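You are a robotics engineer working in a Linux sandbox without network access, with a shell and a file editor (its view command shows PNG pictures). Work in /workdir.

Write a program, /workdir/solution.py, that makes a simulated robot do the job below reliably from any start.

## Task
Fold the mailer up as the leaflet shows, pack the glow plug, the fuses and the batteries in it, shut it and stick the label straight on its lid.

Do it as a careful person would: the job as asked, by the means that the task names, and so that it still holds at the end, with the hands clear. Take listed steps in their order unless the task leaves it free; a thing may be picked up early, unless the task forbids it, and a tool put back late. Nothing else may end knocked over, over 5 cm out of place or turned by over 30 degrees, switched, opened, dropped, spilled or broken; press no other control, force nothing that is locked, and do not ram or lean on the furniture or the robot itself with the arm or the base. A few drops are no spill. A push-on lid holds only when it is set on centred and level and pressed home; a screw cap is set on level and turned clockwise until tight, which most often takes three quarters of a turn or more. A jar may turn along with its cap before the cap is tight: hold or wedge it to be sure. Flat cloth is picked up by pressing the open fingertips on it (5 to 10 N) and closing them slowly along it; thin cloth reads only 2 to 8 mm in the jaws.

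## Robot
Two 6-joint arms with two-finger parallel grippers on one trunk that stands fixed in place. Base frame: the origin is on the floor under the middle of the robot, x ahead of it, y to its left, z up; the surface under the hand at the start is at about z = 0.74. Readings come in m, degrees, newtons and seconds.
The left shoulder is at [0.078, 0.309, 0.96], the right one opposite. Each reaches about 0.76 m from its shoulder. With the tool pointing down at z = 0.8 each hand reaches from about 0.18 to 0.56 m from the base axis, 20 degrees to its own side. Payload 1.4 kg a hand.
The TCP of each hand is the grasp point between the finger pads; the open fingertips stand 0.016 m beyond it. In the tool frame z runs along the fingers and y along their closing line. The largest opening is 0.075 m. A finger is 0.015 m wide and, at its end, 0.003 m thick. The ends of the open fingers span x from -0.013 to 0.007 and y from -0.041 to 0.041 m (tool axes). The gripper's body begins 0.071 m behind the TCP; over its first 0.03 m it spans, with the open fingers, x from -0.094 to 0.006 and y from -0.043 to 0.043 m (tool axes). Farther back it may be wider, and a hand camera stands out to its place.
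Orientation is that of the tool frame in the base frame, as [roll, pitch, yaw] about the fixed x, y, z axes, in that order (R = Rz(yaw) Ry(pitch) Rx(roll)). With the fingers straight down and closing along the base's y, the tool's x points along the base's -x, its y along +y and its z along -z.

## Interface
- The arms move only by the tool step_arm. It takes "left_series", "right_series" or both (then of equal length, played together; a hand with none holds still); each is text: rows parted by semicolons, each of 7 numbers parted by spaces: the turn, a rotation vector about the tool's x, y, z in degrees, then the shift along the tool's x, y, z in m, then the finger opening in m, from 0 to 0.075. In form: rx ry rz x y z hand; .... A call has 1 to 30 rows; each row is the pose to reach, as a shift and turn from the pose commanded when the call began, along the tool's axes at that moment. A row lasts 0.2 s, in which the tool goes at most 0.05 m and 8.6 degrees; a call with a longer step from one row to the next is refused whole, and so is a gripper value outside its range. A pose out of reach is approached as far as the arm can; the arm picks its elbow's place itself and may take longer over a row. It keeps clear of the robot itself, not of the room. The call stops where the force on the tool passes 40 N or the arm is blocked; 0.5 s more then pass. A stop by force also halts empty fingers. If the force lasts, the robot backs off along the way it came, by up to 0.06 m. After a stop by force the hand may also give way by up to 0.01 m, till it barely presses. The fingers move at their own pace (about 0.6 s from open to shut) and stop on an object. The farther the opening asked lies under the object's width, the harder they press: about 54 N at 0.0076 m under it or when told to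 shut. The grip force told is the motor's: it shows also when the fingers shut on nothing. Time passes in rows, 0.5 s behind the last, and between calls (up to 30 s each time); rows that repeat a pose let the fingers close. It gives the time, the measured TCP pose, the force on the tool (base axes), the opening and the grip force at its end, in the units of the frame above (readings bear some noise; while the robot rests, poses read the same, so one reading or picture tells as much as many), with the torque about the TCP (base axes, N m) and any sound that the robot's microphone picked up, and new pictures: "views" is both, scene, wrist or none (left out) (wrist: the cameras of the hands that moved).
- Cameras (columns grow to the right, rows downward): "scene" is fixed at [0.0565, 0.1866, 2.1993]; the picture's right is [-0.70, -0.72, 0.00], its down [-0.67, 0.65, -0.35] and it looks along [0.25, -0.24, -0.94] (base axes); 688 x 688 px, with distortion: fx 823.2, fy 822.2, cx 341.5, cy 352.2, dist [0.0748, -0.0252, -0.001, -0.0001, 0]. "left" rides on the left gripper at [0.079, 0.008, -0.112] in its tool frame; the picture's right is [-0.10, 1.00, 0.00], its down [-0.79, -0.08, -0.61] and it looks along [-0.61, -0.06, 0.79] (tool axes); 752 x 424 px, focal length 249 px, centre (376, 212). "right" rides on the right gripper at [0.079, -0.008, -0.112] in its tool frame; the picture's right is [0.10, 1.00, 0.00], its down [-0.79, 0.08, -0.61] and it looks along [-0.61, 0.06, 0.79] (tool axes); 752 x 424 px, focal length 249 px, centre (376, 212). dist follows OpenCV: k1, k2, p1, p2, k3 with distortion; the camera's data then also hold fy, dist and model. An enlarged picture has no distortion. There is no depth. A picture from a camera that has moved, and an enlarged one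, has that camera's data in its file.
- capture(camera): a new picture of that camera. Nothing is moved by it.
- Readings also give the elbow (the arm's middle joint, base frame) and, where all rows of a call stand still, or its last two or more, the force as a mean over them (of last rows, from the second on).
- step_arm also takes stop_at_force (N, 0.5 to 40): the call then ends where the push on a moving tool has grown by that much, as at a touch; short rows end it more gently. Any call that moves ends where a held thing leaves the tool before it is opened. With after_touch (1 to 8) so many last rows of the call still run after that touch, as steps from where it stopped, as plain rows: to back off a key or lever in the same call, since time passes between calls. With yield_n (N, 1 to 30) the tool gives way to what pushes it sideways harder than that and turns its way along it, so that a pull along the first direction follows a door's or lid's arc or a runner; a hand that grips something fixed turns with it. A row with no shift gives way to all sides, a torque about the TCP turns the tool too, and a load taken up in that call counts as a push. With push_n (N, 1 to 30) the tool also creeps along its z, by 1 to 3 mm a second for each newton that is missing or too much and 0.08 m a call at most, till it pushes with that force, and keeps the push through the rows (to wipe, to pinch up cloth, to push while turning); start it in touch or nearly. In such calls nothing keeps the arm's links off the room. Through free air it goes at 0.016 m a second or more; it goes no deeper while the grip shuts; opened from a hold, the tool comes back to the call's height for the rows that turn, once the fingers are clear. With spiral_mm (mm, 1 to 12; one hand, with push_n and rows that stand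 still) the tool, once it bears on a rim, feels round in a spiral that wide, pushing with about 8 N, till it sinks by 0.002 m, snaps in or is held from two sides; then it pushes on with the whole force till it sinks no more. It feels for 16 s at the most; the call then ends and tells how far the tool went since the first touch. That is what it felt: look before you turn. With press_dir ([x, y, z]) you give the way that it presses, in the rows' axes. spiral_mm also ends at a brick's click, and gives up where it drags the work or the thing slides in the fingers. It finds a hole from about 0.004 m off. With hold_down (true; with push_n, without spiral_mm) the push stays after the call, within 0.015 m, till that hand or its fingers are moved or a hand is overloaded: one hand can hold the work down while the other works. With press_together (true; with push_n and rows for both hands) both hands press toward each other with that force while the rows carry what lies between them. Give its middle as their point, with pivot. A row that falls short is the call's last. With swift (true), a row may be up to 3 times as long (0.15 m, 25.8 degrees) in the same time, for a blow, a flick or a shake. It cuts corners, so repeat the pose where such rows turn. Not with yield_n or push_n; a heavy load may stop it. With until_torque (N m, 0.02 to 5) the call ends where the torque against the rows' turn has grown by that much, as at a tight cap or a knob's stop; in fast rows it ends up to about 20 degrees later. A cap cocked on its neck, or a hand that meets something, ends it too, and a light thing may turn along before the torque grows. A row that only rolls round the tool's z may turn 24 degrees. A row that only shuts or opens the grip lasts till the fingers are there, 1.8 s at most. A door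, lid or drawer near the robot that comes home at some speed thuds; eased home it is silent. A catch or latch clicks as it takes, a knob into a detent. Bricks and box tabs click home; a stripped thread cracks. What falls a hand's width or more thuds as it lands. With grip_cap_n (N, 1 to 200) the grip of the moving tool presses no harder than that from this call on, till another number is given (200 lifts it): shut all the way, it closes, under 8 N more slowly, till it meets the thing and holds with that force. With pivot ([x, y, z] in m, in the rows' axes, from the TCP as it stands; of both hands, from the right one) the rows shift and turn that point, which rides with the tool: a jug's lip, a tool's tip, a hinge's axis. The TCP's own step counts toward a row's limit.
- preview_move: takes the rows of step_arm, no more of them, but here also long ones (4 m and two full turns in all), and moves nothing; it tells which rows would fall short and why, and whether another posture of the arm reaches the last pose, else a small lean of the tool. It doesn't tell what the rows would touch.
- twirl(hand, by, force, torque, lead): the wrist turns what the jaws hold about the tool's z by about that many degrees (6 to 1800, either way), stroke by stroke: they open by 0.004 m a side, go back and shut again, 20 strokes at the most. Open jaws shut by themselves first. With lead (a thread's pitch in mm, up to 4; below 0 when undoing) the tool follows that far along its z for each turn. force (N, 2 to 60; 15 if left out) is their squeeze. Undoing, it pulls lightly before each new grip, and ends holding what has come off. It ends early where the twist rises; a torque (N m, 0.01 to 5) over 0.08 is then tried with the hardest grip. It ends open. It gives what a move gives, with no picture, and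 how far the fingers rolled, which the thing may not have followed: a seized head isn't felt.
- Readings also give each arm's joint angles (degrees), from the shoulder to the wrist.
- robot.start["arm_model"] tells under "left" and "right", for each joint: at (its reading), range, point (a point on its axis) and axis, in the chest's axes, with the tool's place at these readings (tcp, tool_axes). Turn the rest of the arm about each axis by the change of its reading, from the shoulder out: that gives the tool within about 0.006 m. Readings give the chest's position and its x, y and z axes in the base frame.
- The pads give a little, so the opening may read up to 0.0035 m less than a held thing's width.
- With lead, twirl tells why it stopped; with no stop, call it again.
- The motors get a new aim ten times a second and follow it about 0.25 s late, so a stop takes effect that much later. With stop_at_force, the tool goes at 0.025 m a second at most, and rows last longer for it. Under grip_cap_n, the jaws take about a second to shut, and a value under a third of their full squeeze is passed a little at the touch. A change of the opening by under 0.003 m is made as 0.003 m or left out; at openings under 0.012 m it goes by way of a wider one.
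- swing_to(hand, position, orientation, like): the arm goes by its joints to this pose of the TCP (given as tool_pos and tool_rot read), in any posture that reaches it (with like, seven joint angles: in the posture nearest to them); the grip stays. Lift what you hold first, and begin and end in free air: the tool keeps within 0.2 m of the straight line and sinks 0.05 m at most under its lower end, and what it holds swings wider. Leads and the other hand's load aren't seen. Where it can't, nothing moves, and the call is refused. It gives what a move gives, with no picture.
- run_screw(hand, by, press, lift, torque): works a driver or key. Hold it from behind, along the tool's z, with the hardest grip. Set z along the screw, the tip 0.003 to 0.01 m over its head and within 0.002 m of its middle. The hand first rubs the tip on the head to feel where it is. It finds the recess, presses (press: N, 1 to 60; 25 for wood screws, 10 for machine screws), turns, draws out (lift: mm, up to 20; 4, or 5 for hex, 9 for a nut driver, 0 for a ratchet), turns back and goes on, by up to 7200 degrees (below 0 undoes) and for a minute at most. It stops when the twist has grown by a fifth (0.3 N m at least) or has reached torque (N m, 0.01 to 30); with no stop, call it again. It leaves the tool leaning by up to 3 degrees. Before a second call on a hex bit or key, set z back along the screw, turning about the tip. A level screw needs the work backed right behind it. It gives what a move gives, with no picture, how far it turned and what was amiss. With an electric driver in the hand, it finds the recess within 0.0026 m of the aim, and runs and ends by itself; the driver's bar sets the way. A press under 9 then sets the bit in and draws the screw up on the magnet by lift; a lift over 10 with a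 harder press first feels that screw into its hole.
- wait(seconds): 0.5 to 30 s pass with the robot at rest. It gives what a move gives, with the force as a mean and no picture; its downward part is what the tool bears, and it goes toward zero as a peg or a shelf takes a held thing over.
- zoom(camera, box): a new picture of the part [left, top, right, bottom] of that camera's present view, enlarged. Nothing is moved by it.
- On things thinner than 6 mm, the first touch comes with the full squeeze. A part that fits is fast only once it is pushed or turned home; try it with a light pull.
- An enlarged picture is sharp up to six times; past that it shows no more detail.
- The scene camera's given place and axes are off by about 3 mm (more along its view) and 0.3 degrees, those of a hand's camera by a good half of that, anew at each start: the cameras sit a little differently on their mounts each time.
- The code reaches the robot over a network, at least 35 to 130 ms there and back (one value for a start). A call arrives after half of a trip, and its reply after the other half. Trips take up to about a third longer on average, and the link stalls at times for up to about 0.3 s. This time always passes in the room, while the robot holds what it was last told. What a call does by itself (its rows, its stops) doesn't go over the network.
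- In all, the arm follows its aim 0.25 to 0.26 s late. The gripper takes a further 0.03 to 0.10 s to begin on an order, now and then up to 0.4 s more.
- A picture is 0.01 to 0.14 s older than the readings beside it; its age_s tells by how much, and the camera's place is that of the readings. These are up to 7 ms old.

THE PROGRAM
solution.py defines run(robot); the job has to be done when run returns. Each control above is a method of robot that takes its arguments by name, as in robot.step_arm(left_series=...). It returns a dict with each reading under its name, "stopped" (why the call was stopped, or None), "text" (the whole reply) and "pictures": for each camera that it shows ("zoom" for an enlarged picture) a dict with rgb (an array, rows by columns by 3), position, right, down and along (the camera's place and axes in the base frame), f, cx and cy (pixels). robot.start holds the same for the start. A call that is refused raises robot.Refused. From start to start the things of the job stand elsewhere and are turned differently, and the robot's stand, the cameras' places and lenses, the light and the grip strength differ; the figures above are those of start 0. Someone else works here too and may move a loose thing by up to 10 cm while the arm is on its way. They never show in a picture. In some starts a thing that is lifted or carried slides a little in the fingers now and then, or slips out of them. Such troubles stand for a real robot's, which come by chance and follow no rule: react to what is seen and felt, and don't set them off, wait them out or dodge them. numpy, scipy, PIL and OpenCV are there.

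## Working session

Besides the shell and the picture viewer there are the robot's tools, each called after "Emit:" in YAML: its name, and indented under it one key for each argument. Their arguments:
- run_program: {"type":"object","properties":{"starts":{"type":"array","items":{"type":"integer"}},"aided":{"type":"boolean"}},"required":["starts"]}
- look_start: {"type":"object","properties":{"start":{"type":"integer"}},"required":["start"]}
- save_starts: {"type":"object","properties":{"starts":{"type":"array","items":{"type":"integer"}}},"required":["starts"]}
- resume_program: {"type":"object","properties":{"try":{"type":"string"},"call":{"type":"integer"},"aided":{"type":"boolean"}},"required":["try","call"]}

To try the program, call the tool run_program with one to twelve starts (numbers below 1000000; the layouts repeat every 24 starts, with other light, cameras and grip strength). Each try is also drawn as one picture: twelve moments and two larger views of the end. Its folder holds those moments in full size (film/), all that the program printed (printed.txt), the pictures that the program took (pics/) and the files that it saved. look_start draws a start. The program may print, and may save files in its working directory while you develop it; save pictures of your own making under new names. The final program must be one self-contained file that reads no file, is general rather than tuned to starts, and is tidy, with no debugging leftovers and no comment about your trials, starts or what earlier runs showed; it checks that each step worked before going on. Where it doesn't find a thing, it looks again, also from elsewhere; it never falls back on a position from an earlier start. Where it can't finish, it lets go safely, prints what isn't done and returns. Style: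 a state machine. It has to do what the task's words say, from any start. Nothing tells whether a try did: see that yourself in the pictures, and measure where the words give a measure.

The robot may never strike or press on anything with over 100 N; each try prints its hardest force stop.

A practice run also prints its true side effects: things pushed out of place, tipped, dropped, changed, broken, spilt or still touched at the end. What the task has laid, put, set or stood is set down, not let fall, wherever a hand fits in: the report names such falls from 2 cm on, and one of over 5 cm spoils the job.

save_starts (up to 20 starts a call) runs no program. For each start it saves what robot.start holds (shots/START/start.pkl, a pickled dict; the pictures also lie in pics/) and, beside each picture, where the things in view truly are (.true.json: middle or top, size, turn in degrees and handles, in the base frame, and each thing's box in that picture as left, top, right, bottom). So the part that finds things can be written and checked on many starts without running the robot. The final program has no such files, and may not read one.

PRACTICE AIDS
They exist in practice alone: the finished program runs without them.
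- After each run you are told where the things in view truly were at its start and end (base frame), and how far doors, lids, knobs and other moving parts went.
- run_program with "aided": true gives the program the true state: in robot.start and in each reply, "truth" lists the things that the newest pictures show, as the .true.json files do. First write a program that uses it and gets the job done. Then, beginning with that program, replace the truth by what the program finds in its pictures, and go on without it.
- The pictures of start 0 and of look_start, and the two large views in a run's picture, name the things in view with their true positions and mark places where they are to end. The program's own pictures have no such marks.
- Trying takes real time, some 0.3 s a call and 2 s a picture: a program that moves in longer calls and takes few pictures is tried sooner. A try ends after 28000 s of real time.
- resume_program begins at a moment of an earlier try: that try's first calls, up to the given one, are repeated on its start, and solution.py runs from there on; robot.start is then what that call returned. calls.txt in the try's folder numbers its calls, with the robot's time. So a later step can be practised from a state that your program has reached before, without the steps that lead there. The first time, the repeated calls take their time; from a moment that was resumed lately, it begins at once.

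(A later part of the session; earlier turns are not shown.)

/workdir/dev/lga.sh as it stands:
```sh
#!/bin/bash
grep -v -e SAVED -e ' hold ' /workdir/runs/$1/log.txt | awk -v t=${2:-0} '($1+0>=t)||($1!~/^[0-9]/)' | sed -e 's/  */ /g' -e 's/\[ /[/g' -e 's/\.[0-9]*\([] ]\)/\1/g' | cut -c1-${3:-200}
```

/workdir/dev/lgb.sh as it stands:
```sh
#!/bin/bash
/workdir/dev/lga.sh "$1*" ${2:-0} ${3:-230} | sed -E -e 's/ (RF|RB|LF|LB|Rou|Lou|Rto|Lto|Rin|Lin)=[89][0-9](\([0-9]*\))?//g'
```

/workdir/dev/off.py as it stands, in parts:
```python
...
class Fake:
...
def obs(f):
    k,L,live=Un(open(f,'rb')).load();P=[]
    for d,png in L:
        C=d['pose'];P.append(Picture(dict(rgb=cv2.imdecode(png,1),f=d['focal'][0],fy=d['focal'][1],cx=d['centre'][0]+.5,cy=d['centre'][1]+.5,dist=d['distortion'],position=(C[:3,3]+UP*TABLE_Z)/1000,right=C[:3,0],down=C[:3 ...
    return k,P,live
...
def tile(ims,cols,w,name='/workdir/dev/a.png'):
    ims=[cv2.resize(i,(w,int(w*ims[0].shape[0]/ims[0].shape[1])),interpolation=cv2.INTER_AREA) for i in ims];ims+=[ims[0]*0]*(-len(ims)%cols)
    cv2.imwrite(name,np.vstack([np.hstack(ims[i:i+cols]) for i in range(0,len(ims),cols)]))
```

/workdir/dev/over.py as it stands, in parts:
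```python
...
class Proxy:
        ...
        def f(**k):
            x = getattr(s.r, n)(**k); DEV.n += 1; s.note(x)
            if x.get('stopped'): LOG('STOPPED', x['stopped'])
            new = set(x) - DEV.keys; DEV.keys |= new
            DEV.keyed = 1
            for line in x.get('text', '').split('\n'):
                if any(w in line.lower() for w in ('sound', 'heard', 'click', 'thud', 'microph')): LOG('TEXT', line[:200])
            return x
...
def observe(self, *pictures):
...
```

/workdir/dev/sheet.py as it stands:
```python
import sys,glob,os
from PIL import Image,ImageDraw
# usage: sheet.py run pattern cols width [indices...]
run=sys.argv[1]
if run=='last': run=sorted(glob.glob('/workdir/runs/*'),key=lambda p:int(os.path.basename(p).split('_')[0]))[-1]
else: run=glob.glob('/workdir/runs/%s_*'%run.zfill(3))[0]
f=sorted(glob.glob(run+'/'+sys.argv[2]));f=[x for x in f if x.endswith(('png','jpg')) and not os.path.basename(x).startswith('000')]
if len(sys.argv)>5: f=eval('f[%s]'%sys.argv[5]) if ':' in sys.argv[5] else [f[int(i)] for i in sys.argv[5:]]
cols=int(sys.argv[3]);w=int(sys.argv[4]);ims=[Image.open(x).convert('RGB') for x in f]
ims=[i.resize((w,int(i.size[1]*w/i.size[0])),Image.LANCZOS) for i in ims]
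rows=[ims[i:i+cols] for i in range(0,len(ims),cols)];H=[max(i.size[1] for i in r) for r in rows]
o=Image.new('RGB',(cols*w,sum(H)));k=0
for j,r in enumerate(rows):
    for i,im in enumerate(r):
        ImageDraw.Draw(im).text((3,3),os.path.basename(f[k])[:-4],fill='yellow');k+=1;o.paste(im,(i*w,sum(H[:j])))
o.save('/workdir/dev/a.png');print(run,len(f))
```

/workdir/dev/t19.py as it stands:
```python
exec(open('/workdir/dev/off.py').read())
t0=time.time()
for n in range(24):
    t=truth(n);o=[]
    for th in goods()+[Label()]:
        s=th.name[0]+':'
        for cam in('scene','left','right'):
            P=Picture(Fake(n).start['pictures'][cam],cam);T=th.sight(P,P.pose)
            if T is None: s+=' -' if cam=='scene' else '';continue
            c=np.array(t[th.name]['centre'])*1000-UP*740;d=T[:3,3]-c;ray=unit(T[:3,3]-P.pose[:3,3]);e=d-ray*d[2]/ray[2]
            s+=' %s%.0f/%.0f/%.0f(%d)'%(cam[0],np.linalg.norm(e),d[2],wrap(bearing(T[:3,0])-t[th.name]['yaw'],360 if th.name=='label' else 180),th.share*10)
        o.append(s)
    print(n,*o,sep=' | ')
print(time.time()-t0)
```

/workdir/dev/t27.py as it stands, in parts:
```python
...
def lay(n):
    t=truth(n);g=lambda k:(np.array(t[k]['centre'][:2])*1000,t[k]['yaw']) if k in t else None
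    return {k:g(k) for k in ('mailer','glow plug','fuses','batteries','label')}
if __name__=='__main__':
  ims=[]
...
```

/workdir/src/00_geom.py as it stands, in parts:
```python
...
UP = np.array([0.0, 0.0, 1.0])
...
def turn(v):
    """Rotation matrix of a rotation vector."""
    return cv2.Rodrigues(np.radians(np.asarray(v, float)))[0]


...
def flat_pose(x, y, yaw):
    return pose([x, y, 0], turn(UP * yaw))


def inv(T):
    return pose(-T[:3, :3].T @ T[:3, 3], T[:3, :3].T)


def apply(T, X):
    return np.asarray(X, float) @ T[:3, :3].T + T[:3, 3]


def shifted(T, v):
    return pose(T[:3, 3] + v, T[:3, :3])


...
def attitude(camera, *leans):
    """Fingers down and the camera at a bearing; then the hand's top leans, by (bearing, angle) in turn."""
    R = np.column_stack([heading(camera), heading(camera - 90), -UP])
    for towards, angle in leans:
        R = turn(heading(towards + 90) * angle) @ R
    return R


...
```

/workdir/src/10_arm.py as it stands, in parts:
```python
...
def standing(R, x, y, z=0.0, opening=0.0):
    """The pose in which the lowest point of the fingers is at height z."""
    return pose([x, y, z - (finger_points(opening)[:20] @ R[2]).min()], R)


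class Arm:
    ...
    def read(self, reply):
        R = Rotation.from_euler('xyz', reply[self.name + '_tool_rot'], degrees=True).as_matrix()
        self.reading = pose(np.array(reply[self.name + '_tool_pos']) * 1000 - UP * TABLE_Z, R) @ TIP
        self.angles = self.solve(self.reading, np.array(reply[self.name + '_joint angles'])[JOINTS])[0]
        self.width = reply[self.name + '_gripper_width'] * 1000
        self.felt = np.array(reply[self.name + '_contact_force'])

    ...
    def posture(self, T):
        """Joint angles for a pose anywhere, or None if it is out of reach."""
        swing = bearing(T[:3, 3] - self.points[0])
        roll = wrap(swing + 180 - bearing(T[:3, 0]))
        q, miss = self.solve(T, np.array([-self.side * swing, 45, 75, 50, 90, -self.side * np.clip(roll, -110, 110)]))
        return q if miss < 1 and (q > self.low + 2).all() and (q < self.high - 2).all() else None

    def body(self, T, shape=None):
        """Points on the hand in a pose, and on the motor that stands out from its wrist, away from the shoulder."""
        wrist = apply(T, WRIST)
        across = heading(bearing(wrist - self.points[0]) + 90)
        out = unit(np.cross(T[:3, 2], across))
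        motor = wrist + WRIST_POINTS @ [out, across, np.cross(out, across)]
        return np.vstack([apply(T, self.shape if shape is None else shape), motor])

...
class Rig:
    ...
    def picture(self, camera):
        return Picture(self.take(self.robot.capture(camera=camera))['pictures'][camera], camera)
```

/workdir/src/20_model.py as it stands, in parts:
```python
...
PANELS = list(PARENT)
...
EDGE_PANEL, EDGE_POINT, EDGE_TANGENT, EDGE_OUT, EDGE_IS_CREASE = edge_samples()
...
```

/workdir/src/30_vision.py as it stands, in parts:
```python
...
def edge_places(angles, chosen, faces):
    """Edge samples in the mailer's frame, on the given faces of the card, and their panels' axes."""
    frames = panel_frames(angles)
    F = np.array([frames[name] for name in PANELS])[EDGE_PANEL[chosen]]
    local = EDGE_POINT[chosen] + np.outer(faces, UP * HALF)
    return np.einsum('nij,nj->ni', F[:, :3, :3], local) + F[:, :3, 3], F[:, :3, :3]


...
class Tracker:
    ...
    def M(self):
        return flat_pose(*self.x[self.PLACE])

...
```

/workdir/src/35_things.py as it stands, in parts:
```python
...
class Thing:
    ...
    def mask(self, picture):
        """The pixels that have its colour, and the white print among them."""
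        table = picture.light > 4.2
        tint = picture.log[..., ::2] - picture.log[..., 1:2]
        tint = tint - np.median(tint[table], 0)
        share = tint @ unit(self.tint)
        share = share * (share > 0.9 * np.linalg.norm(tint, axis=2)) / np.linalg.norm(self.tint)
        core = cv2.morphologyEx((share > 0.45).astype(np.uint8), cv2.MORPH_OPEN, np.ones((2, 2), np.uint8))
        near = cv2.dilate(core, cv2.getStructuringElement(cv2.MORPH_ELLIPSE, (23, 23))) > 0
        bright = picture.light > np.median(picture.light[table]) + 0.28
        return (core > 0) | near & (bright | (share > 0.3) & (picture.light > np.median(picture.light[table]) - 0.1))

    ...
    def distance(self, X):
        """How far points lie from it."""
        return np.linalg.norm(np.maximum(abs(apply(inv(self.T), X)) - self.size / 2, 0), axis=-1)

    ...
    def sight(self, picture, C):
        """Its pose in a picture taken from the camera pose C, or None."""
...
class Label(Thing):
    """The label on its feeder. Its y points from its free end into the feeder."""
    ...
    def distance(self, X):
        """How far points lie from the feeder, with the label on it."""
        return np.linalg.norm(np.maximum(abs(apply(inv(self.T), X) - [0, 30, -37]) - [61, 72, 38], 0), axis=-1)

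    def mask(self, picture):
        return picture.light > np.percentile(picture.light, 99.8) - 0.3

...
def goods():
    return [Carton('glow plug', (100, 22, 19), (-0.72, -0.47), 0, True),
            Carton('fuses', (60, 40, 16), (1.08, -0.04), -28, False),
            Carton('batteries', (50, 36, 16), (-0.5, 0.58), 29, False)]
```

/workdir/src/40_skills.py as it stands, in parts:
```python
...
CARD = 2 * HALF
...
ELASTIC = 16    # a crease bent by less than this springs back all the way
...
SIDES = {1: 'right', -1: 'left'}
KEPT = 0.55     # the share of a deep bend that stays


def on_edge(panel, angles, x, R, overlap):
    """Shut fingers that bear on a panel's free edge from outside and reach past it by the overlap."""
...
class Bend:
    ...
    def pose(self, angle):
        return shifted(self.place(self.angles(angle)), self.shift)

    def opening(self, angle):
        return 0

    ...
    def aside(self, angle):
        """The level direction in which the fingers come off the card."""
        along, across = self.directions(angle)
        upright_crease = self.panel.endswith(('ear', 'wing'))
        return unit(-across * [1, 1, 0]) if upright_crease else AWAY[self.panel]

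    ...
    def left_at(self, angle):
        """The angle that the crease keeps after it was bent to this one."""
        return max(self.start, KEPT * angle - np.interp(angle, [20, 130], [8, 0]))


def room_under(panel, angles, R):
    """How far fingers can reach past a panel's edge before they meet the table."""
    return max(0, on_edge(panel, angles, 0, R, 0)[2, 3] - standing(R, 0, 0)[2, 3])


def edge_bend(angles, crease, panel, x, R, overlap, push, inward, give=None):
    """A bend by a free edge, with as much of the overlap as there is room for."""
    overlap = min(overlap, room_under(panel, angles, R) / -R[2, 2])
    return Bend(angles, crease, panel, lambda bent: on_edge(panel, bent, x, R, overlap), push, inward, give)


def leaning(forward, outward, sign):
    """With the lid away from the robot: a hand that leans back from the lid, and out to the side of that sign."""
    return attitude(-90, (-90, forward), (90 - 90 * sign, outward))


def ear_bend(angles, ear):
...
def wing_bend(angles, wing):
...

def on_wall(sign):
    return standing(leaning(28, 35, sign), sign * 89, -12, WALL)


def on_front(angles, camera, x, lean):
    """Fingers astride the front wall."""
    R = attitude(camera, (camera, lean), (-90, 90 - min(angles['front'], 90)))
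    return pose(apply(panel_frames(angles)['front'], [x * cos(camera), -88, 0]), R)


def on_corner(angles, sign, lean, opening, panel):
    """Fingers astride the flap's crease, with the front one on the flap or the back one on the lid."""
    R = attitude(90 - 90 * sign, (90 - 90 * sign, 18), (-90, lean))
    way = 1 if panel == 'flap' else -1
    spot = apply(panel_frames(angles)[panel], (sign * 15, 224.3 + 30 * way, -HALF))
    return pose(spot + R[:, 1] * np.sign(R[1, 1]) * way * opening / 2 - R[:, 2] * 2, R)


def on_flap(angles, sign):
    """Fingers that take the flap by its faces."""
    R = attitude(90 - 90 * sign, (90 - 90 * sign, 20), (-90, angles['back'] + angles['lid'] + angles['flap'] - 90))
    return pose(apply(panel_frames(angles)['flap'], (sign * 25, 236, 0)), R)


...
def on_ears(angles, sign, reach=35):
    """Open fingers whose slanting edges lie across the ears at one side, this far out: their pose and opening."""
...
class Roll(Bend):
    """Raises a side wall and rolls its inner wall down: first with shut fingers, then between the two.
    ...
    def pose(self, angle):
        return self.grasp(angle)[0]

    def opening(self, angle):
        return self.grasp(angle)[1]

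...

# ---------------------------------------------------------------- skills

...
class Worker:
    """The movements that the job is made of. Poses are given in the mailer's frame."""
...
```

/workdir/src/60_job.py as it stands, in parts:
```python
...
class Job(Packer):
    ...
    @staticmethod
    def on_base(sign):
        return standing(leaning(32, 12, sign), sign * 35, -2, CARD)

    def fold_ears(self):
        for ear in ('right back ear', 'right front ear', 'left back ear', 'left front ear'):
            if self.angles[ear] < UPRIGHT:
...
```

Emit:
resume_program:
  try: "038_start44"
  call: 249
  aided: true

```text
start 44: the program ran to its end; ended at 506 s after 97 calls; force stops 0; side effects: none; picture: runs/051_start44/film.png
truly, at the start (base frame, m): mailer middle [0.43, 0.029, 0.741], turned 169.0 degrees; glow plug middle [0.342, 0.237, 0.749], turned 74.0 degrees; mailer inside top [0.43, 0.025, 0.743], turned 169.0 degrees; fuses middle [0.62, 0.158, 0.748], turned -116.0 degrees; batteries middle [0.474, 0.239, 0.748], turned -46.0 degrees; label middle [0.425, -0.518, 0.815], turned -54.0 degrees; mailer right lid wing middle [0.297, -0.119, 0.741], turned to 0.0 degrees (shut 90.0, open 0.0); mailer right back ear middle [0.302, -0.032, 0.741], turned to 0.0 degrees (shut 90.0, open 0.0); mailer lid middle [0.398, -0.138, 0.741], turned to -0.0 degrees (shut 90.0, open 0.0); mailer back wall middle [0.414, -0.056, 0.741], turned to -0.0 degrees (shut 90.0, open 0.0); mailer tuck flap middle [0.383, -0.217, 0.741], turned to -0.0 degrees (shut 90.0, open 0.0); mailer right front ear middle [0.333, 0.133, 0.741], turned to -0.0 degrees (shut 90.0, open 0.0); mailer right outer wall middle [0.31, 0.052, 0.741],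 turned to -0.0 degrees (shut 90.0, open 0.0); mailer right wall top middle [0.278, 0.058, 0.741], turned to -0.0 degrees (shut 90.0, open 0.0); mailer right inner wall middle [0.247, 0.064, 0.741], turned to -0.0 degrees (shut 90.0, open 0.0); mailer left lid wing middle [0.5, -0.158, 0.741], turned to 0.0 degrees (shut 90.0, open 0.0)
truly, at the end (base frame, m): mailer middle [0.438, 0.001, 0.741], turned -95.0 degrees; glow plug middle [0.427, -0.001, 0.754], turned 78.0 degrees; mailer inside top [0.442, 0.001, 0.743], turned -95.0 degrees; fuses middle [0.458, 0.021, 0.765], turned 177.0 degrees; batteries middle [0.459, -0.029, 0.751], turned -4.0 degrees; label middle [0.425, -0.518, 0.815], turned -54.0 degrees; mailer right lid wing middle [0.485, -0.107, 0.855], turned to 0.1 degrees (shut 90.0, open 0.0); mailer left wall top middle [0.445, 0.091, 0.799], turned to 93.5 degrees (shut 90.0, open 0.0); mailer right wall top middle [0.43, -0.089, 0.799], turned to 92.8 degrees (shut 90.0, open 0.0); mailer left front ear middle [0.414, 0.094, 0.769], turned to 89.5 degrees (shut 90.0, open 0.0); mailer left lid wing middle [0.503, 0.099, 0.855], turned to -1.0 degrees (shut 90.0, open 0.0); mailer right front ear middle [0.398, -0.086, 0.769], turned to 89.5 degrees (shut 90.0, open 0.0); mailer right outer wall middle [0.43, -0.092, 0.771], turned to 89.5 degrees (shut 90.0, open 0.0); mailer left outer wall middle [0.446, 0.094, 0.771], turned to 89.5 degrees (shut 90.0, open 0.0); mailer left inner wall middle [0.445, 0.087, 0.771], turned to 85.8 degrees (shut 90.0, open 0.0); mailer right inner wall middle [0.431, -0.085, 0.771], turned to 86.5 degrees (shut 90.0, open 0.0)
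truly, parts that move: mailer right lid wing turns from 90 (shut) to 0 (open) degrees: 0 at the start, 0 to 0.1 on the way, 0.1 at the end; mailer right back ear turns from 90 (shut) to 0 (open) degrees: 0 at the start, 0 to 89.5 on the way, 89.5 at the end; mailer lid turns from 90 (shut) to 0 (open) degrees: -0 at the start, -0 to 1.8 on the way, 1.4 at the end; mailer back wall turns from 90 (shut) to 0 (open) degrees: -0 at the start, -0 to 89.3 on the way, 89.3 at the end; mailer tuck flap turns from 90 (shut) to 0 (open) degrees: -0 at the start, -0 to 14.6 on the way, 14.6 at the end; mailer right front ear turns from 90 (shut) to 0 (open) degrees: -0 at the start, -0 to 89.5 on the way, 89.5 at the end; mailer right outer wall turns from 90 (shut) to 0 (open) degrees: -0 at the start, -0 to 89.5 on the way, 89.5 at the end; mailer right wall top turns from 90 (shut) to 0 (open) degrees: -0 at the start, -0 to 92.8 on the way, 92.8 at the end
```

```bash
cd /workdir; dev/lgb.sh 051 | tail -60; python3 dev/sheet.py 051 'pics/*left.png' 4 400
```

```text
380 resumed (44, 3802) seatedL
383 spot glow plug scene (array([341.4, 241.3, 9]), 75) 0.8
383 spot fuses scene (array([622.2, 170.7, 8 ]), 58) 1.0
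383 spot batteries scene (array([472.9, 248.2, 8]), -43) 1.0
383 glow plug graspable
387 spot glow plug left (array([314 , 236.5, 9]), 73) 1.0
398 gripped glow plug 21 [0 1 -5]
398 berth [0 -5 11] 3.8
401 see42 lr ok 257/36 d3,7,-0 fl=15(14)
409 set l [3 -4 13] aim [-0 -5 11] F [-0 -1 0] w 21 | fr=89 ba=89 @431,5,-93 t0
409 !card 4 row 1 l:front 3
412 risen l [5 -11 48 ] aim [-0 -13 45] F [3 2 -1] w 28 | fr=89 ba=89 @431,5,-93 t0
418 behind l [0 17 13] aim [-0 16 8] F [1 0 0] | fr=89 ba=89 @431,5,-93 t0
420 pushed l [4 0 18] aim [-0 -13 7] F [-1 -2 1] | fr=89 ba=89 @431,5,-93 t0
421 see43 lr ok 317/26 d0,2,-1
421 spot glow plug left (array([398 , 2.5, 8]), 93) 1.0
421 truly glow plug [411 2 12] in mailer [4 -18 12 ] -175 tilt 0
421 batteries graspable
426 spot batteries left (array([459.2, 244.2, 10]), 133) 0.9
438 gripped batteries 34 [0 1 -0]
438 berth [29 16 12] 14.1
443 see44 lr ok 441/59 d4,0,-0
453 set l [29 22 13] aim [29 16 12] F [-2 -1 2] w 34 | fr=89 ba=89 @430,5,-93 t0
457 risen l [36 -2 98 ] aim [29 -5 97] F [-0 0 -1] w 41 | fr=89 ba=89 fl=15 @430,5,-93 t0
457 see45 lr ok 440/34 d-1,-0,0
457 spot batteries left None 0
457 truly batteries [452 -24 11] in mailer [27 23 11 ] 92 tilt 0
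457 fuses None
463 spot fuses left (array([610 , 169.2, 7]), 57) 1.0
472 spot fuses left (array([431.8, 297.5, 5]), 58) 1.0
472 truly fuses [450 293 8] in mailer [-288 4 8 ] -30 tilt 0
477 spot fuses left (array([435.1, 302.7, 8]), 57) 1.0
484 gripped fuses 39 [1 -1 -0]
484 berth [-28 16 12] 14.0
488 see46 lr ok 435/41 d2,0,-0
498 set l [-18 29 31] aim [-28 16 12] F [-2 -3 9] w 39 | fr=89 ba=89 @438,1,-95 t0
501 risen l [-22 -1 98] aim [-28 -5 97] F [-0 0 -1] w 46 | fr=89 ba=89 fl=15 @438,1,-95 t0
501 see47 lr ok 460/29 d6,-2,-2
501 spot fuses left None 0
501 truly fuses [458 21 25] in mailer [-21 18 25 ] -88 tilt 28
506 truly glow plug [427 -1 14] in mailer [3 -10 14 ] 173 tilt 90
506 truly fuses [458 21 25] in mailer [-21 18 25 ] -88 tilt 28
506 truly batteries [459 -29 11] in mailer [28 23 11 ] 91 tilt 0
/workdir/runs/051_start44 14
```

```bash
cd /workdir
dev/lgb.sh 047 | tail -22; dev/lgb.sh 048 | tail -25; ls runs/047_start44/pics/*.png runs/048_start44/pics/*.png | xargs -n1 basename | tr '\n' ' '; python3 - <<'E'
exec(open('/workdir/dev/off.py').read())
a=sorted(glob.glob('runs/047_start44/pics/*.png'))[-4:];b=sorted(glob.glob('runs/048_start44/pics/*.png'));b=b[:4]+b[-4:]
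tile([cv2.resize(cv2.imread(f),(752,424)) for f in a+b],4,400)
E
```

```text
518 resumed (44, 5156) tucked
525 see52 lr ok 444/24 d2,-2,-0
528 hold0 r [4 -4 62 ] aim [0 -0 61] F [-1 -0 8] | fr=89 ba=91 li=92 fl=88 Rwi=99 Lwi=96 @429,-4,-94 t0
529 hold1 r [5 -5 61] aim [0 -0 61] F [0 -1 7] | fr=89 ba=91 li=92 fl=88 Rwi=99 Lwi=96 @429,-4,-94 t0
531 dragged r [137 6 60] aim [129 6 61] F [-4 1 6] | fr=89 ba=91 li=92 fl=88 Rwi=99 Lwi=96 @430,-137,-95 t0
532 see53 lr ok 489/20 d3,-2,-1
538 seen (array([434.6, -502.6, 74 ]), np.float64(-52.34379177021464)) 1.0
538 label [425 -518 75] -54 0 [74 76]
539 seen (array([436.7, -504.5, 73]), np.float64(-52.2665637705829)) 1.0
539 label [425 -518 75] -54 0 [74 76]
545 w 0.4
545 shut label [430 -515 85] -54 0 [75 94]
546 [418 -521 93] [-1 0 -1]
546 up label [430 -516 87] -54 10 [75 99]
547 [410 -528 112] [0 0 -1]
547 up label [421 -524 96] -54 29 [75 118]
549 [390 -543 135] [-0 -0 -2]
549 up label [396 -544 110] -54 47 [80 141]
551 [373 -557 162] [0 -0 -1]
551 up label [378 -557 137] -54 48 [106 168]
555 see56 lr ok 352/10 d-5,-5,2
555 above label [85 18 116 ] -7 51 [84 149]
560 lay r [11 -3 113] aim [10 -2 115] F [-0 0 2] | fr=89 ba=91 li=92 fl=88 Rwi=98 Lwi=96 @418,-66,-87 t0
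560 49 label [13 18 91 ] 0 47 [61 122]
562 lay r [12 -17 97] aim [10 -14 102] F [0 0 2] | fr=89 ba=91 li=92 fl=88 Rwi=98 Lwi=96 @418,-66,-87 t0
562 35 label [13 10 83 ] 0 32 [61 106]
563 lay r [12 -26 81] aim [10 -22 85] F [0 0 1] | fr=89 ba=91 li=92 fl=88 Rwi=98 Lwi=96 @418,-66,-87 t0
563 20 label [14 4 75 ] 1 17 [60 89]
565 lay r [10 -25 69 ] aim [10 -26 66] F [0 -1 3] | fr=89 ba=91 li=92 fl=88 Rwi=98 Lwi=96 @419,-66,-87 t0
565 4 label [13 4 67 ] 0 2 [58 76]
568 hold0 l [7 22 62] aim [10 30 64] F [-1 0 9] | fr=89 ba=91 li=92 fl=88 Rwi=98 Lwi=96 @419,-66,-86 t0
569 hold1 l [7 21 62] aim [10 30 64] F [-0 -0 7 ] | fr=89 ba=91 li=92 fl=88 Rwi=98 Lwi=96 @419,-66,-86 t0
569 held label [13 4 67 ] -1 2 [58 76]
569 !hands 18 row 1/4
570 open label [12 5 67 ] 0 2 [58 77]
570 !hands 24 row 0/5
572 slid label [12 1 59 ] 0 2 [58 61]
572 r [8 -52 73] aim [10 -53 71] F [-1 2 -2] w 16 | fr=89 ba=91 li=92 fl=88 Lwi=96 @418,-67,-87 t0
573 away label [12 1 59 ] 0 2 [58 61]
573 !hands 13 row 7/12
578 hold0 r [69 -8 60] aim [66 -0 64] F [1 -1 12] | fr=89 ba=91 li=92 fl=88 Rwi=98 Lwi=96 @418,-67,-87 t0
579 hold1 r [68 -8 60] aim [66 -0 64] F [2 -1 16] | fr=89 ba=91 li=92 fl=88 Rwi=98 Lwi=96 @418,-67,-87 t0
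582 wiped l [8 -38 62] aim [10 -40 64] F [-0 6 6] | fr=89 li=91 fl=88 Rwi=98 Lwi=96 @416,-66,-86 t0
583 see57 lr ok 234/11 d-0,-3,2
583 wiped label [13 2 59 ] 0 2 [57 61]
414_zoom.png 417_left.png 418_right.png 423_left.png 424_right.png 426_right.png 428_right.png 434_right.png 436_right.png 438_right.png 440_right.png 442_right.png 444_right.png 445_zoom.png 446_zoom.png 448_left.png 449_right.png 450_scene.png 451_zoom.png 455_left.png 457_left.png 459_left.png 461_left.png 465_left.png 467_right.png 469_right.png 471_right.png 472_zoom.png 478_left.png 479_right.png 480_zoom.png 
```

View /workdir/dev/a.png

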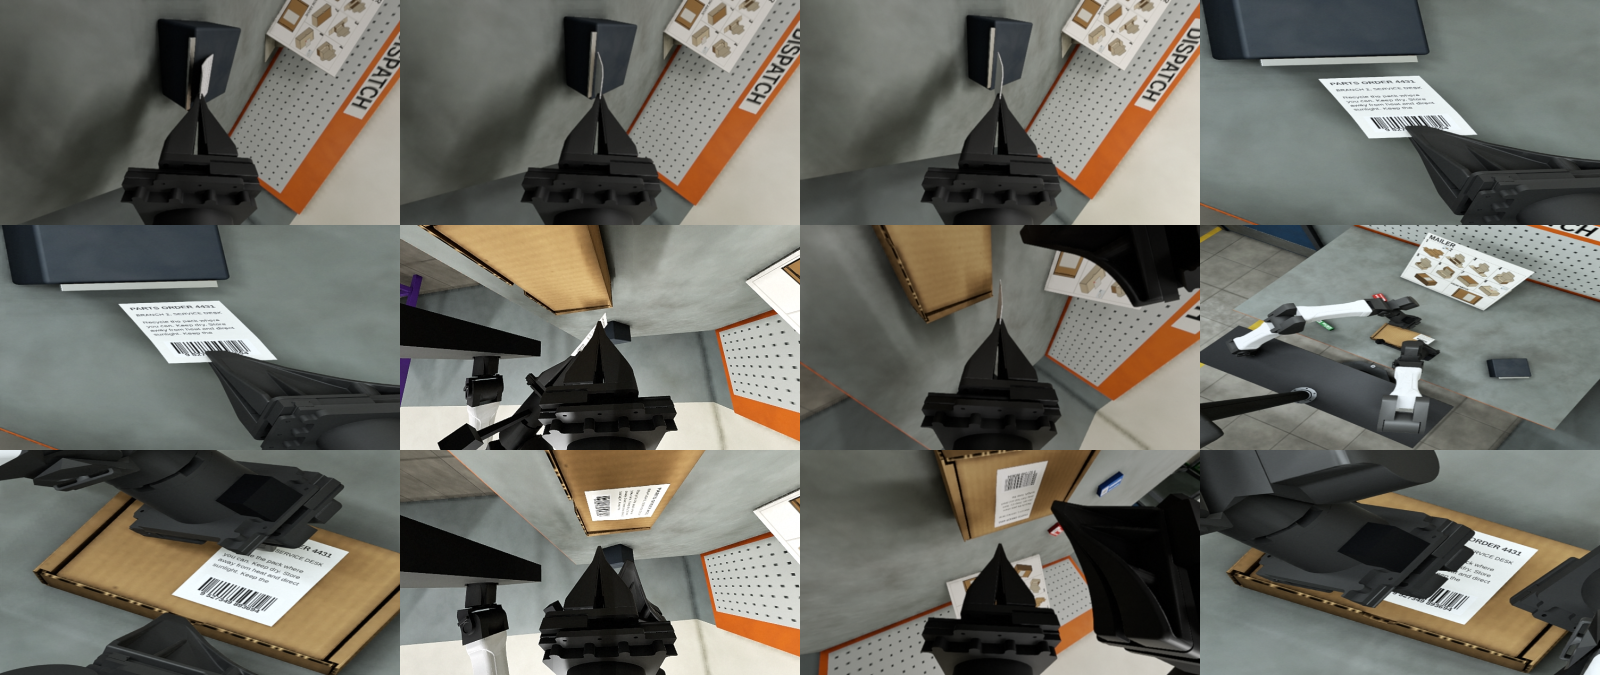

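```bash
cd /workdir; mkdir -p old; cp -r src old/src_ctx6; python3 - <<'E'
p='/workdir/src/40_skills.py';s=open(p).read()
cut=s.index('# ---------------------------------------------------------------- skills')
head,tail=s[:cut],s[cut:]
head=head.replace('''KEPT = 0.55     # the share of a deep bend that stays
''','''KEPT = 0.55     # the share of a deep bend that stays
LIFTED = 6      # from this angle on, fingers get under a panel's edge
UPRIGHT = 64    # a wall, an ear or a wing that stays at this angle is folded
''')
head=head.replace('''        return max(self.start, KEPT * angle - np.interp(angle, [20, 130], [8, 0]))
''','''        return max(self.start, KEPT * angle - np.interp(angle, [20, 130], [8, 0]))

    def outcome(self, angle):
        """The angles that all creases concerned keep."""
        given = {name: self.rest[name] + max(0, give - ELASTIC) for name, give in self.give.items()}
        return {**given, self.crease: self.left_at(angle)}
''')
head=head.replace('''def on_wall(sign):''','''def on_base(sign):
    return standing(leaning(32, 12, sign), sign * 35, -2, CARD)


def on_wall(sign):''')
head=head.rstrip()+'''

    def outcome(self, angle):
        return dict(zip(self.creases, (90, 88, 92)))


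# ---------------------------------------------------------------- the order of the folds

class Move:
    """A bend up to a goal, by the right hand (sign 1) or the left one (-1), and where the other hand holds the mailer."""

    def __init__(self, sign, bend, goal, held, clamps=False):
        self.sign, self.bend, self.goal, self.held, self.clamps = sign, bend, goal, held, clamps

    def keys(self):
        """Poses that the hands pass, each with its hand's sign."""
        bend = self.bend
        poses = [bend.pose(angle) for angle in np.linspace(bend.start, self.goal, 4)]
        beside = shifted(poses[0], bend.aside(bend.start) * (12 + bend.opening(bend.start) / 2))
        poses += [beside, shifted(beside, UP * 80)]
        return [(self.sign, T) for T in poses] + [(-self.sign, self.held), (-self.sign, raised(self.held, 85))]


def raised(T, height):
    return shifted(T, UP * max(0, height - T[2, 3]))


def wall_move(angles, side):
    """The next move that stands the back and the front wall up, with the lid to the left (side 1) or the right (-1)."""
    x, camera = -35 * side, 90 + 90 * side
    if angles['back'] < 30 and angles['flap'] < LIFTED:
        bend = edge_bend(angles, 'flap', 'flap', x, attitude(camera, (90, 1)), 0, 6, 14)
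        return Move(-side, bend, 42, standing(attitude(camera, (-90, 28)), x, 165, CARD))
    lean, y = (35, 35) if angles['back'] < 30 else (10, 13)
    by_the_back = standing(attitude(camera, (90, lean)), x, y, CARD)
    if angles['front'] < LIFTED:
        return Move(side, edge_bend(angles, 'front', 'front', x, attitude(camera, (-90, 1)), 0, 6.5, 14), 40, by_the_back)
    if angles['back'] < 60 and angles['front'] < 45:
        bend = edge_bend(angles, 'back', 'flap', 1.5 * x, attitude(camera, (90, 35)), 22, 1.3, 0.7, {'lid': 12, 'flap': 4})
        return Move(-side, bend, 131, standing(attitude(camera, (-90, 50)), 0, -46, CARD))
    if angles['front'] < 55:
        return Move(side, edge_bend(angles, 'front', 'front', x, attitude(camera, (-90, 45)), 16, 5, 2), 142, by_the_back)
    return None


def rolled(angles, sign):
    return sum(angles[SIDES[sign] + part] for part in (' outer', ' top', ' inner')) > 255


def ear_move(angles):
    """The next move that folds an ear in, with the lid away from the robot."""
    for sign, side in SIDES.items():
        for ear in (side + ' back ear', side + ' front ear'):
            if angles[ear] < UPRIGHT and angles[side + ' outer'] < 25:
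                return Move(sign, ear_bend(angles, ear), 150, on_wall(-sign) if rolled(angles, -sign) else on_base(-sign))
    return None


def side_move(angles):
    """The next move that raises a side and rolls it into a double wall."""
    for sign, side in SIDES.items():
        if rolled(angles, sign):
            continue
        outer, top, inner = (side + part for part in (' outer', ' top', ' inner'))
        room = room_under(inner, angles, leaning(0, 0, sign))
        held = on_wall(-sign) if rolled(angles, -sign) else on_base(-sign)
        if room < 4:
            bend = edge_bend(angles, outer, inner, 0, leaning(0, 1, sign), 0, 2.5, 13, {top: 30, inner: 16})
            bend.easing = (2, 25)
            return Move(sign, bend, 17, held)
        if room < 55 and angles[outer] < 45:
            bend = edge_bend(angles, outer, inner, 0, leaning(0, 25, sign), min(room - 2, 14), 1.7, 2, {top: 12, inner: 16})
            return Move(sign, bend, 70, held)
        if rolled(angles, -sign):
            return Move(sign, Roll(angles, side), 250, held)
        return Move(sign, Roll(angles, side), 250, on_ears(angles, -sign)[0], clamps=True)
    return None


def wing_move(angles):
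    """The next move that folds a wing of the lid, while the other hand pinches the front wall."""
    for sign, side in SIDES.items():
        if angles[side + ' wing'] < UPRIGHT:
            return Move(sign, wing_bend(angles, side + ' wing'), 168, on_front(angles, 90 + 90 * sign, 40, 25))
    return None


def rehearse(angles, next_move):
    """The poses of the hands in all moves that follow from these angles, and the angles in the end."""
    keys = []
    while move := next_move(angles):
        keys += move.keys()
        angles = {**angles, **move.bend.outcome(move.goal)}
    return keys, angles
'''
open('/workdir/src/38_moves.py','w').write(head)
open(p,'w').write('\n\n'+tail)
E
grep -n "liftedL\|seat" dev/*.py | head -20; dev/lgb.sh 038 | tail -40
```

```text
dev/x4.py:6:    steps=['liftedL','rolledL','seatedL','wingR','wingL','flap','tucked']
352 resumed (44, 3520) liftedL
352 !shelf 172 row 3
354 see39 lr ok 627/119 d0,0,0 Lto=18(22) Lin=12(10)
359 touch left outer [3 -4 1] F [-1 2 1]
364 rolled l [-92 -2 25 ] aim [-84 0 20] F [-4 -3 8] w 28 | Lin=59 @427,0,-90 t0
364 !card 4 row 3 l:left front ear 9
367 squeezed l [-98 -2 25] aim [-92 -2 25 ] F [-4 -4 2] w 9 | Lto=74 Lin=106 @427,1,-91 t0
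369 TEXT heard: click, click
369 slid l [-101 -1 15] aim [-98 -2 23] F [0 0 17] w 9 | @427,1,-91 t0
373 up l [-97 5 83] aim [-101 -1 80 ] F [-0 -0 -1] w 31 | @427,1,-91 t0
374 see40 lr ok 403/111 d0,-0,-0 fr=90()
374 -- rolledL fr=90 ba=87 fl=14
380 see41 lr ok 366/136 d0,-0,-0
380 -- seatedL fr=92 ba=87 fl=12
383 see42 lr ok 402/150 d0,0,0
389 touch right wing [0 -0 -4] F [1 5 0 ]
390 r1 r [118 54 111 ] aim [118 57 114] F [1 5 -1] | fr=89 Rwi=7 @429,4,-93 t0
391 STOPPED stopped in row 1 (left hand): the force on the tool passed its limit at 40 N (the readings are from after the stop); the commanded pose is now the measured one
391 TRACE [('run', 1454), ('experiment', 1467), ('play', 1427), ('play', 325)] <run_path>.Trouble: stopped in row 1 (left hand): the force on the tool passed its limit at 40 N (the readings are from after the stop); the commanded 
```

```bash
cd /workdir; sed -i "s/    def __init__(self, sign, bend, goal, held, clamps=False):/    def __init__(self, sign, bend, goal, held, holding='press'):/; s/self.sign, self.bend, self.goal, self.held, self.clamps = sign, bend, goal, held, clamps/self.sign, self.bend, self.goal, self.held, self.holding = sign, bend, goal, held, holding/; s/on_ears(angles, -sign)\[0\], clamps=True)/on_ears(angles, -sign)[0], 'clamp')/; s/on_front(angles, 90 + 90 \* sign, 40, 25))/on_front(angles, 90 + 90 * sign, 40, 25), 'pinch')/" src/38_moves.py; cat > dev/t28.py <<'E'
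exec(open('/workdir/dev/off.py').read())
w=Worker(Fake(20));H={1:w.right,-1:w.left}
FLAT=dict.fromkeys(PANELS[1:],0.)
def margin(M,keys):
    room=(99,'')
    for i,(s,T) in enumerate(keys):
        a=H[s];q=a.posture(M@T)
        if q is None: return (-1,'k%d'%i)
        m=np.minimum(q-a.low,a.high-q);X=a.body(M@T)
        room=min(room,(3*m.min(),'j%d:%d'%(m.argmin(),i)),(np.max([X[:,0]-155,abs(X[:,1])-425,X[:,2]-170],0).min(),'s%d'%i))
    return room
def show(keys,yaws,xs,ys):
    for yaw in yaws:
        print('yaw',yaw,'y',ys)
        for x in xs: print(x,' '.join('%3.0f %-6s'%margin(flat_pose(x,y,yaw),keys) for y in ys))
k,A=rehearse(FLAT,lambda a:wall_move(a,1));print(len(k),{n:round(v) for n,v in A.items() if v})
show(k,(0,),(380,400,420,440,460),(-160,-120,-80,-40,0,40,80,120,160,200));show(k,(-12,12),(400,430),(-160,-120,-80,-40,0,40,80,120,160,200))
k,A=rehearse(A,ear_move);print(len(k));show(k,(-90,),(360,380,400,420,440,460),(-80,-40,0,40,80,120,160,200))
k,A=rehearse(A,side_move);print(len(k));show(k,(-90,),(360,380,400,420,440,460),(-80,-40,0,40,80,120,160,200));show(k,(-100,-80),(400,),(-80,-40,0,40,80,120,160,200))
A.update(front=90,back=90);k,A=rehearse(A,wing_move);print(len(k));show(k,(-90,),(380,400,420,440,460),(-80,-40,0,40,80,120,160))
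k=[(1,on_flap(A,1)),(1,shifted(on_flap(A,1),UP*55)),(1,on_flap({**A,'lid':-14,'flap':100},1)),(-1,on_wall(-1)),(1,shifted(on_corner({**A,'flap':55},1,10,46,'flap'),UP*30)),(1,on_corner({**A,'lid':72,'flap':130},1,45,26,'flap'))]
show(k,(-90,),(380,400,420,440,460),(-80,-40,0,40,80,120,160))
E
python3 dev/t28.py
```

```text
32 {'front': 78, 'back': 72, 'flap': 17}
yaw 0 y (-160, -120, -80, -40, 0, 40, 80, 120, 160, 200)
380  35 j3:31   72 s16     72 s16     72 s16     72 s16     72 s16     -1 k7      -1 k6      -1 k6      -1 k6    
400  -1 k19     63 j3:31   87 j3:31   92 s16     92 s16     86 j3:17   -1 k6      -1 k6      -1 k6      -1 k6    
420  -1 k19     40 j3:31   75 j3:31   92 j3:31   97 j3:17   -1 k7      -1 k6      -1 k6      -1 k6      -1 k6    
440  -1 k19     -1 k19     58 j3:31   80 j3:31   91 j3:17   -1 k6      -1 k6      -1 k6      -1 k6      -1 k6    
460  -1 k19     -1 k19     26 j3:31   65 j3:31   -1 k7      -1 k6      -1 k6      -1 k6      -1 k6      -1 k6    
yaw -12 y (-160, -120, -80, -40, 0, 40, 80, 120, 160, 200)
400  -1 k19     43 j3:31   63 s28     63 s28     58 j3:17   45 j3:21   -1 k6      -1 k6      -1 k6      -1 k6    
430  -1 k19     -1 k31     48 j3:31   56 j3:17   45 j3:21   -1 k6      -1 k6      -1 k6      -1 k6      -1 k6    
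yaw 12 y (-160, -120, -80, -40, 0, 40, 80, 120, 160, 200)
400  -1 k19     15 s20     15 s20     15 s20     15 s20     15 s20     -1 k6      -1 k6      -1 k6      -1 k6    
430  -1 k19     45 s20     45 s20     45 s20     45 s20     -1 k7      -1 k6      -1 k6      -1 k6      -1 k6    
32
yaw -90 y (-80, -40, 0, 40, 80, 120, 160, 200)
360 -13 s12    -13 s12    -13 s12    -13 s12    -13 s12    -13 s12    -13 s12    -13 s12   
380   7 s12      7 s12      7 s12      7 s12      7 s12      7 s12      7 s12      7 s12   
400  27 s12     27 s12     27 s12     27 s12     27 s12     27 s12     23 j3:21   -1 k21   
420  47 s12     47 s12     47 s12     47 s12     47 s12     30 j3:21   -1 k21     -1 k20   
440  30 j3:5    53 j3:5    67 s12     53 j3:21   30 j3:21   -1 k21     -1 k20     -1 k4    
460  -1 k4      -1 k5      24 j3:21   -1 k21     -1 k5      -1 k4      -1 k4      -1 k0    
48
yaw -90 y (-80, -40, 0, 40, 80, 120, 160, 200)
360  -1 k22      8 j5:22   34 s30     34 s30     34 s30     34 s30     34 s30     34 s30   
380  -1 k22     12 j5:23   42 j5:22   54 s30     54 s30     54 s30     54 s30     54 s30   
400  -1 k22     16 j5:22   44 j5:22   74 s30     74 s30     74 s30     71 j3:37   55 j3:37 
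420  -1 k22     19 j5:22   46 j5:22   75 j5:22   89 j3:3    77 j3:37   63 j3:37   39 j3:3  
440  -1 k22     23 j5:22   48 j5:23   76 j5:22   78 j3:3    66 j3:3    47 j3:3    -1 k3    
460  -1 k22     25 j5:22   50 j5:22   76 j3:3    65 j3:3    50 j3:3    18 j3:3    -1 k2    
yaw -100 y (-80, -40, 0, 40, 80, 120, 160, 200)
400  29 s20     29 s20     29 s20     29 s20     29 s20     29 s20     29 s20     18 j3:37 
yaw -80 y (-80, -40, 0, 40, 80, 120, 160, 200)
400  -1 k22     -1 k22     -1 k22     25 j5:22   29 s44     29 s44     29 s44     -1 k3    
16
yaw -90 y (-80, -40, 0, 40, 80, 120, 160)
380  36 j3:5    59 j3:5    77 s2      59 j3:13   36 j3:13   11 j3:13   -1 k13   
400  24 j3:5    47 j3:5    69 j3:13   47 j3:13   24 j3:13   -1 k13     -1 k13   
420   7 j3:5    32 j3:5    54 j3:13   32 j3:13    7 j3:13   -1 k13     -1 k12   
440  -1 k5       7 j3:5    32 j3:13    7 j3:13   -1 k13     -1 k13     -1 k8    
460  -1 k4      -1 k5      -1 k5      -1 k5      -1 k5      -1 k5      -1 k5    
yaw -90 y (-80, -40, 0, 40, 80, 120, 160)
380  -1 k2      -1 k2      14 j3:2    30 s5      20 j3:4    -1 k4      -1 k1    
400  -1 k2      -1 k2      21 j3:2    37 j3:2    -1 k4      -1 k1      -1 k0    
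420  -1 k2      12 j3:2    27 j3:2    -1 k4      -1 k4      -1 k1      -1 k0    
440   7 j3:2    20 j3:2    23 j3:4    -1 k4      -1 k1      -1 k0      -1 k0    
460  16 j3:2    24 j3:4    -1 k4      -1 k4      -1 k1      -1 k0      -1 k0    
```

```bash
cd /workdir; cat > dev/t29.py <<'E'
exec(open('/workdir/dev/t27.py').read().split("if __name__")[0])
w=Worker(Fake(20));H={1:w.right,-1:w.left}
FLAT=dict.fromkeys(PANELS[1:],0.)
def moves(A,f):
    L=[]
    while m:=f(A): L.append((m,A));A={**A,**m.bend.outcome(m.goal)}
    return L,A
def reach(M,keys):
    room=99
    for s,T in keys:
        a=H[s];q=a.posture(M@T)
        if q is None: return -1
        room=min(room,3*np.minimum(q-a.low,a.high-q).min())
    return room
ys=np.arange(-120,241,15)
def cloud(M,m,A): return np.vstack([H[s].body(M@T) for s,T in m.keys()]+[apply(M,edge_places(A,slice(None,None,3),np.zeros(len(EDGE_PANEL[::3])))[0])])
def rng(ok): return '%4d..%-4d'%(ys[ok].min(),ys[ok].max()) if ok.any() else '    --    '
groups=[]
for side,yaw in((1,0),(-1,180)):
    L,A=moves(FLAT,lambda a:wall_move(a,side));groups.append([(flat_pose(405,0,yaw),[x]) for x in L])
L1,A=moves(A,ear_move);L2,A=moves(A,side_move)
groups.append([(flat_pose(410,0,-90),x) for x in (L1[:2],L1[2:],L2[:3],L2[3:])])
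D=[[[(min(reach(shifted(M,[0,y,0]),m.keys()) for m,A in L),np.vstack([cloud(shifted(M,[0,y,0]),m,A) for m,A in L])) for y in ys] for M,L in g] for g in groups]
print('all',' | '.join(' '.join(rng(np.array([r>15 for r,X in d])) for d in g) for g in D))
for n in range(24):
    L=lay(n);lab=Label();lab.T=pose([*L['label'][0],75],turn(UP*L['label'][1]))
    print('%2d %4.0f'%(n,L['mailer'][1]),' | '.join(' '.join(rng(np.array([r>15 and lab.distance(X).min()>20 for r,X in d])) for d in g) for g in D))
E
python3 dev/t29.py
```

```text
all -120..45   -120..195  -120..195  -120..240  |  -45..240  -120..240  -120..135  -120..135  | -120..240  -120..150   -30..225  -120..240 
 0 -125 -120..45   -120..195  -120..195   -75..240  |  -15..240   -90..240    15..135  -120..135  | -105..240  -120..150   -30..225  -120..240 
 1   53  -15..45     45..195    45..195   120..240  |  210..240   150..240      --      -45..135  |   90..240    90..150   180..225   -15..240 
 2  161 -120..45   -120..195  -120..195  -120..240  |  -45..240  -105..240     0..135  -120..135  | -120..240  -120..150   -30..225  -120..240 
 3  -92  -75..45    -75..195   -30..195   -60..240  |   45..240    45..240    45..135  -105..135  |   60..240   -75..150   135..225   -75..240 
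 4  -82 -105..45   -105..195   -90..195   -60..240  |  -15..240   -15..240   -15..135  -120..135  |   30..240  -120..150    45..225  -120..240 
 5  -87 -120..45   -120..195   -90..195   -60..240  |   45..240   -15..240    75..135  -120..135  |  -15..240   -90..150    45..225  -120..240 
 6  -82  -45..45     15..195    15..195    75..240  |  165..240   105..240      --      -90..135  |   60..240    60..150   165..225   -45..240 
 7   91  -60..45    -15..195   -15..195    30..240  |  150..240    90..240      --      -90..135  |   60..240    15..150   135..225   -60..240 
 8  -57  -45..45    -30..195   -15..195    30..240  |  135..240    75..240      --      -75..135  |   90..240     0..150   135..225   -60..240 
 9 -142  -75..45    -15..195   -15..195    30..240  |  135..240    75..240      --     -105..135  |   45..240    15..150   120..225   -75..240 
10  133 -120..45   -105..195  -105..195   -45..240  |   45..240     0..240   105..135  -120..135  |  -60..240   -60..150    45..225  -120..240 
11 -151 -120..45    -75..195   -75..195   -15..240  |   90..240    30..240   135..135  -120..135  |  -30..240   -30..150    75..225  -120..240 
12 -100 -120..45   -120..195  -120..195  -105..240  |  -45..240  -105..240     0..135  -120..135  | -120..240  -120..150   -30..225  -120..240 
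13 -100  -30..45      0..195     0..195    60..240  |  165..240   105..240      --      -60..135  |  105..240    30..150   165..225   -30..240 
14  -63  -15..45    -15..195   -15..195   -15..240  |  -15..240   -15..240   -15..135   -30..135  | -120..240  -120..150   -30..225  -120..240 
15   74  -60..45      0..195     0..195    60..240  |  150..240    90..240      --     -105..135  |   45..240    30..150   135..225   -75..240 
16   32  -45..45      0..195    15..195    60..240  |  165..240   105..240      --      -75..135  |   75..240    45..150   150..225   -45..240 
17   34 -105..45   -105..195   -90..195  -105..240  |  -15..240   -15..240   -15..135  -120..135  |   60..240  -120..150   -30..225  -120..240 
18   88 -120..45   -120..195  -120..195   -60..240  |   30..240   -30..240    75..135  -120..135  |  -75..240   -90..150    15..225  -120..240 
19 -123 -120..45   -120..195   -90..195  -120..240  |  -45..240   -45..240   -45..135  -120..135  |   60..240  -120..150   -30..225  -120..240 
20  169 -120..45   -120..195  -120..195  -105..240  |  -45..240  -105..240   -15..135  -120..135  | -120..240  -120..150   -30..225  -120..240 
21   30  -15..45    -15..195   -15..195   -15..240  |  -15..240   -15..240   -15..135   -15..135  | -120..240  -120..150   -30..225  -120..240 
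22  -98 -120..45   -120..195  -120..195   -75..240  |   15..240   -45..240    45..135  -120..135  |  -90..240  -120..150   -15..225  -120..240 
23  -80 -120..45   -120..195  -120..195  -120..240  |  -45..240  -120..240  -120..135  -120..135  |   15..240  -120..150   -30..225  -120..240 
```

```bash
cd /workdir; python3 - <<'E'
p='/workdir/src/35_things.py';s=open(p).read()
s=s.replace("table = picture.light > 4.2\n","table = (picture.light > 4.2) & (picture.warmth < picture.card_warmth)\n")
open(p,'w').write(s)
E
cat > dev/t30.py <<'E'
exec(open('/workdir/dev/off.py').read())
ims=[]
for n in ('043','045','047'):
    k,P,live=obs('/workdir/runs/051_start44/obs/%s.pkl'%n);k.observe(*P)
    for p in P:
        C=k.camera(p);I=p.rgb[...,::-1].copy()
        for c,col in zip(goods(),((0,255,0),(0,0,255),(255,100,0))):
            m=c.mask(p);I[m]=col;T=c.sight(p,C);print(n,p.camera,c.name,m.sum(),None if T is None else apply(inv(k.M),T[:3,3]),c.share)
        ims+=[p.rgb[...,::-1],I]
tile(ims,4,400)
E
python3 dev/t30.py; python3 dev/t19.py | tail -8
```

```text
043 left glow plug 2134 [  8.9 -17.5   8. ] 1.0
043 left fuses 28 None 0
043 left batteries 0 None 0
043 right glow plug 385 None 0
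043 right fuses 25 None 0
043 right batteries 960 None 0
045 left glow plug 3771 None 0
045 left fuses 301 None 0
045 left batteries 1206 None 0
045 right glow plug 1742 None 0
045 right fuses 4 None 0
045 right batteries 3527 None 0
047 left glow plug 1762 None 0
047 left fuses 2008 None 0
047 left batteries 1667 None 0
047 right glow plug 1406 None 0
047 right fuses 1823 None 0
047 right batteries 899 [-2056.6   596.2     8.2] 0.8529411764705882
17 | g: s11/1/-0(10) r17/-2/-4(7) | f: s10/0/-0(10) r13/-2/-2(8) | b: s10/0/-1(10) r24/-2/-8(9) | l: s12/-0/-0(10)
18 | g: s6/0/0(10) l9/1/-2(10) r52/0/-2(8) | f: s7/-0/1(8) l11/-3/-1(9) r95/3/-0(8) | b: - l11/-2/-1(7) r100/2/-6(9) | l: s3/1/-0(9)
19 | g: s16/0/0(8) l13/-2/2(9) | f: - l7/-0/2(8) r5/-3/-1(7) | b: s7/-0/-1(9) l10/-1/7(9) | l: s8/0/-0(10)
20 | g: s2/1/1(8) l17/0/2(10) r12/-0/1(7) | f: s4/0/1(10) l17/-1/6(10) | b: s4/-0/4(7) l11/-1/4(8) | l: s6/-0/-0(10) r25/6/2(10)
21 | g: s5/0/0(10) | f: s4/-0/-1(9) | b: s4/0/-0(10) l18/-0/-25(7) | l: s7/0/-1(10) l42/2/-1(10)
22 | g: s7/1/-0(10) l24/0/-0(9) r25/-1/-1(9) | f: s8/-0/0(10) | b: s7/-0/1(10) | l: - r13/-0/-3(9)
23 | g: s5/0/-1(9) r72/1/2(9) | f: s5/-0/-0(10) | b: - l29/-1/1(7) | l: s6/-0/-0(10) l47/-2/7(7)
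15.882261276245117
```

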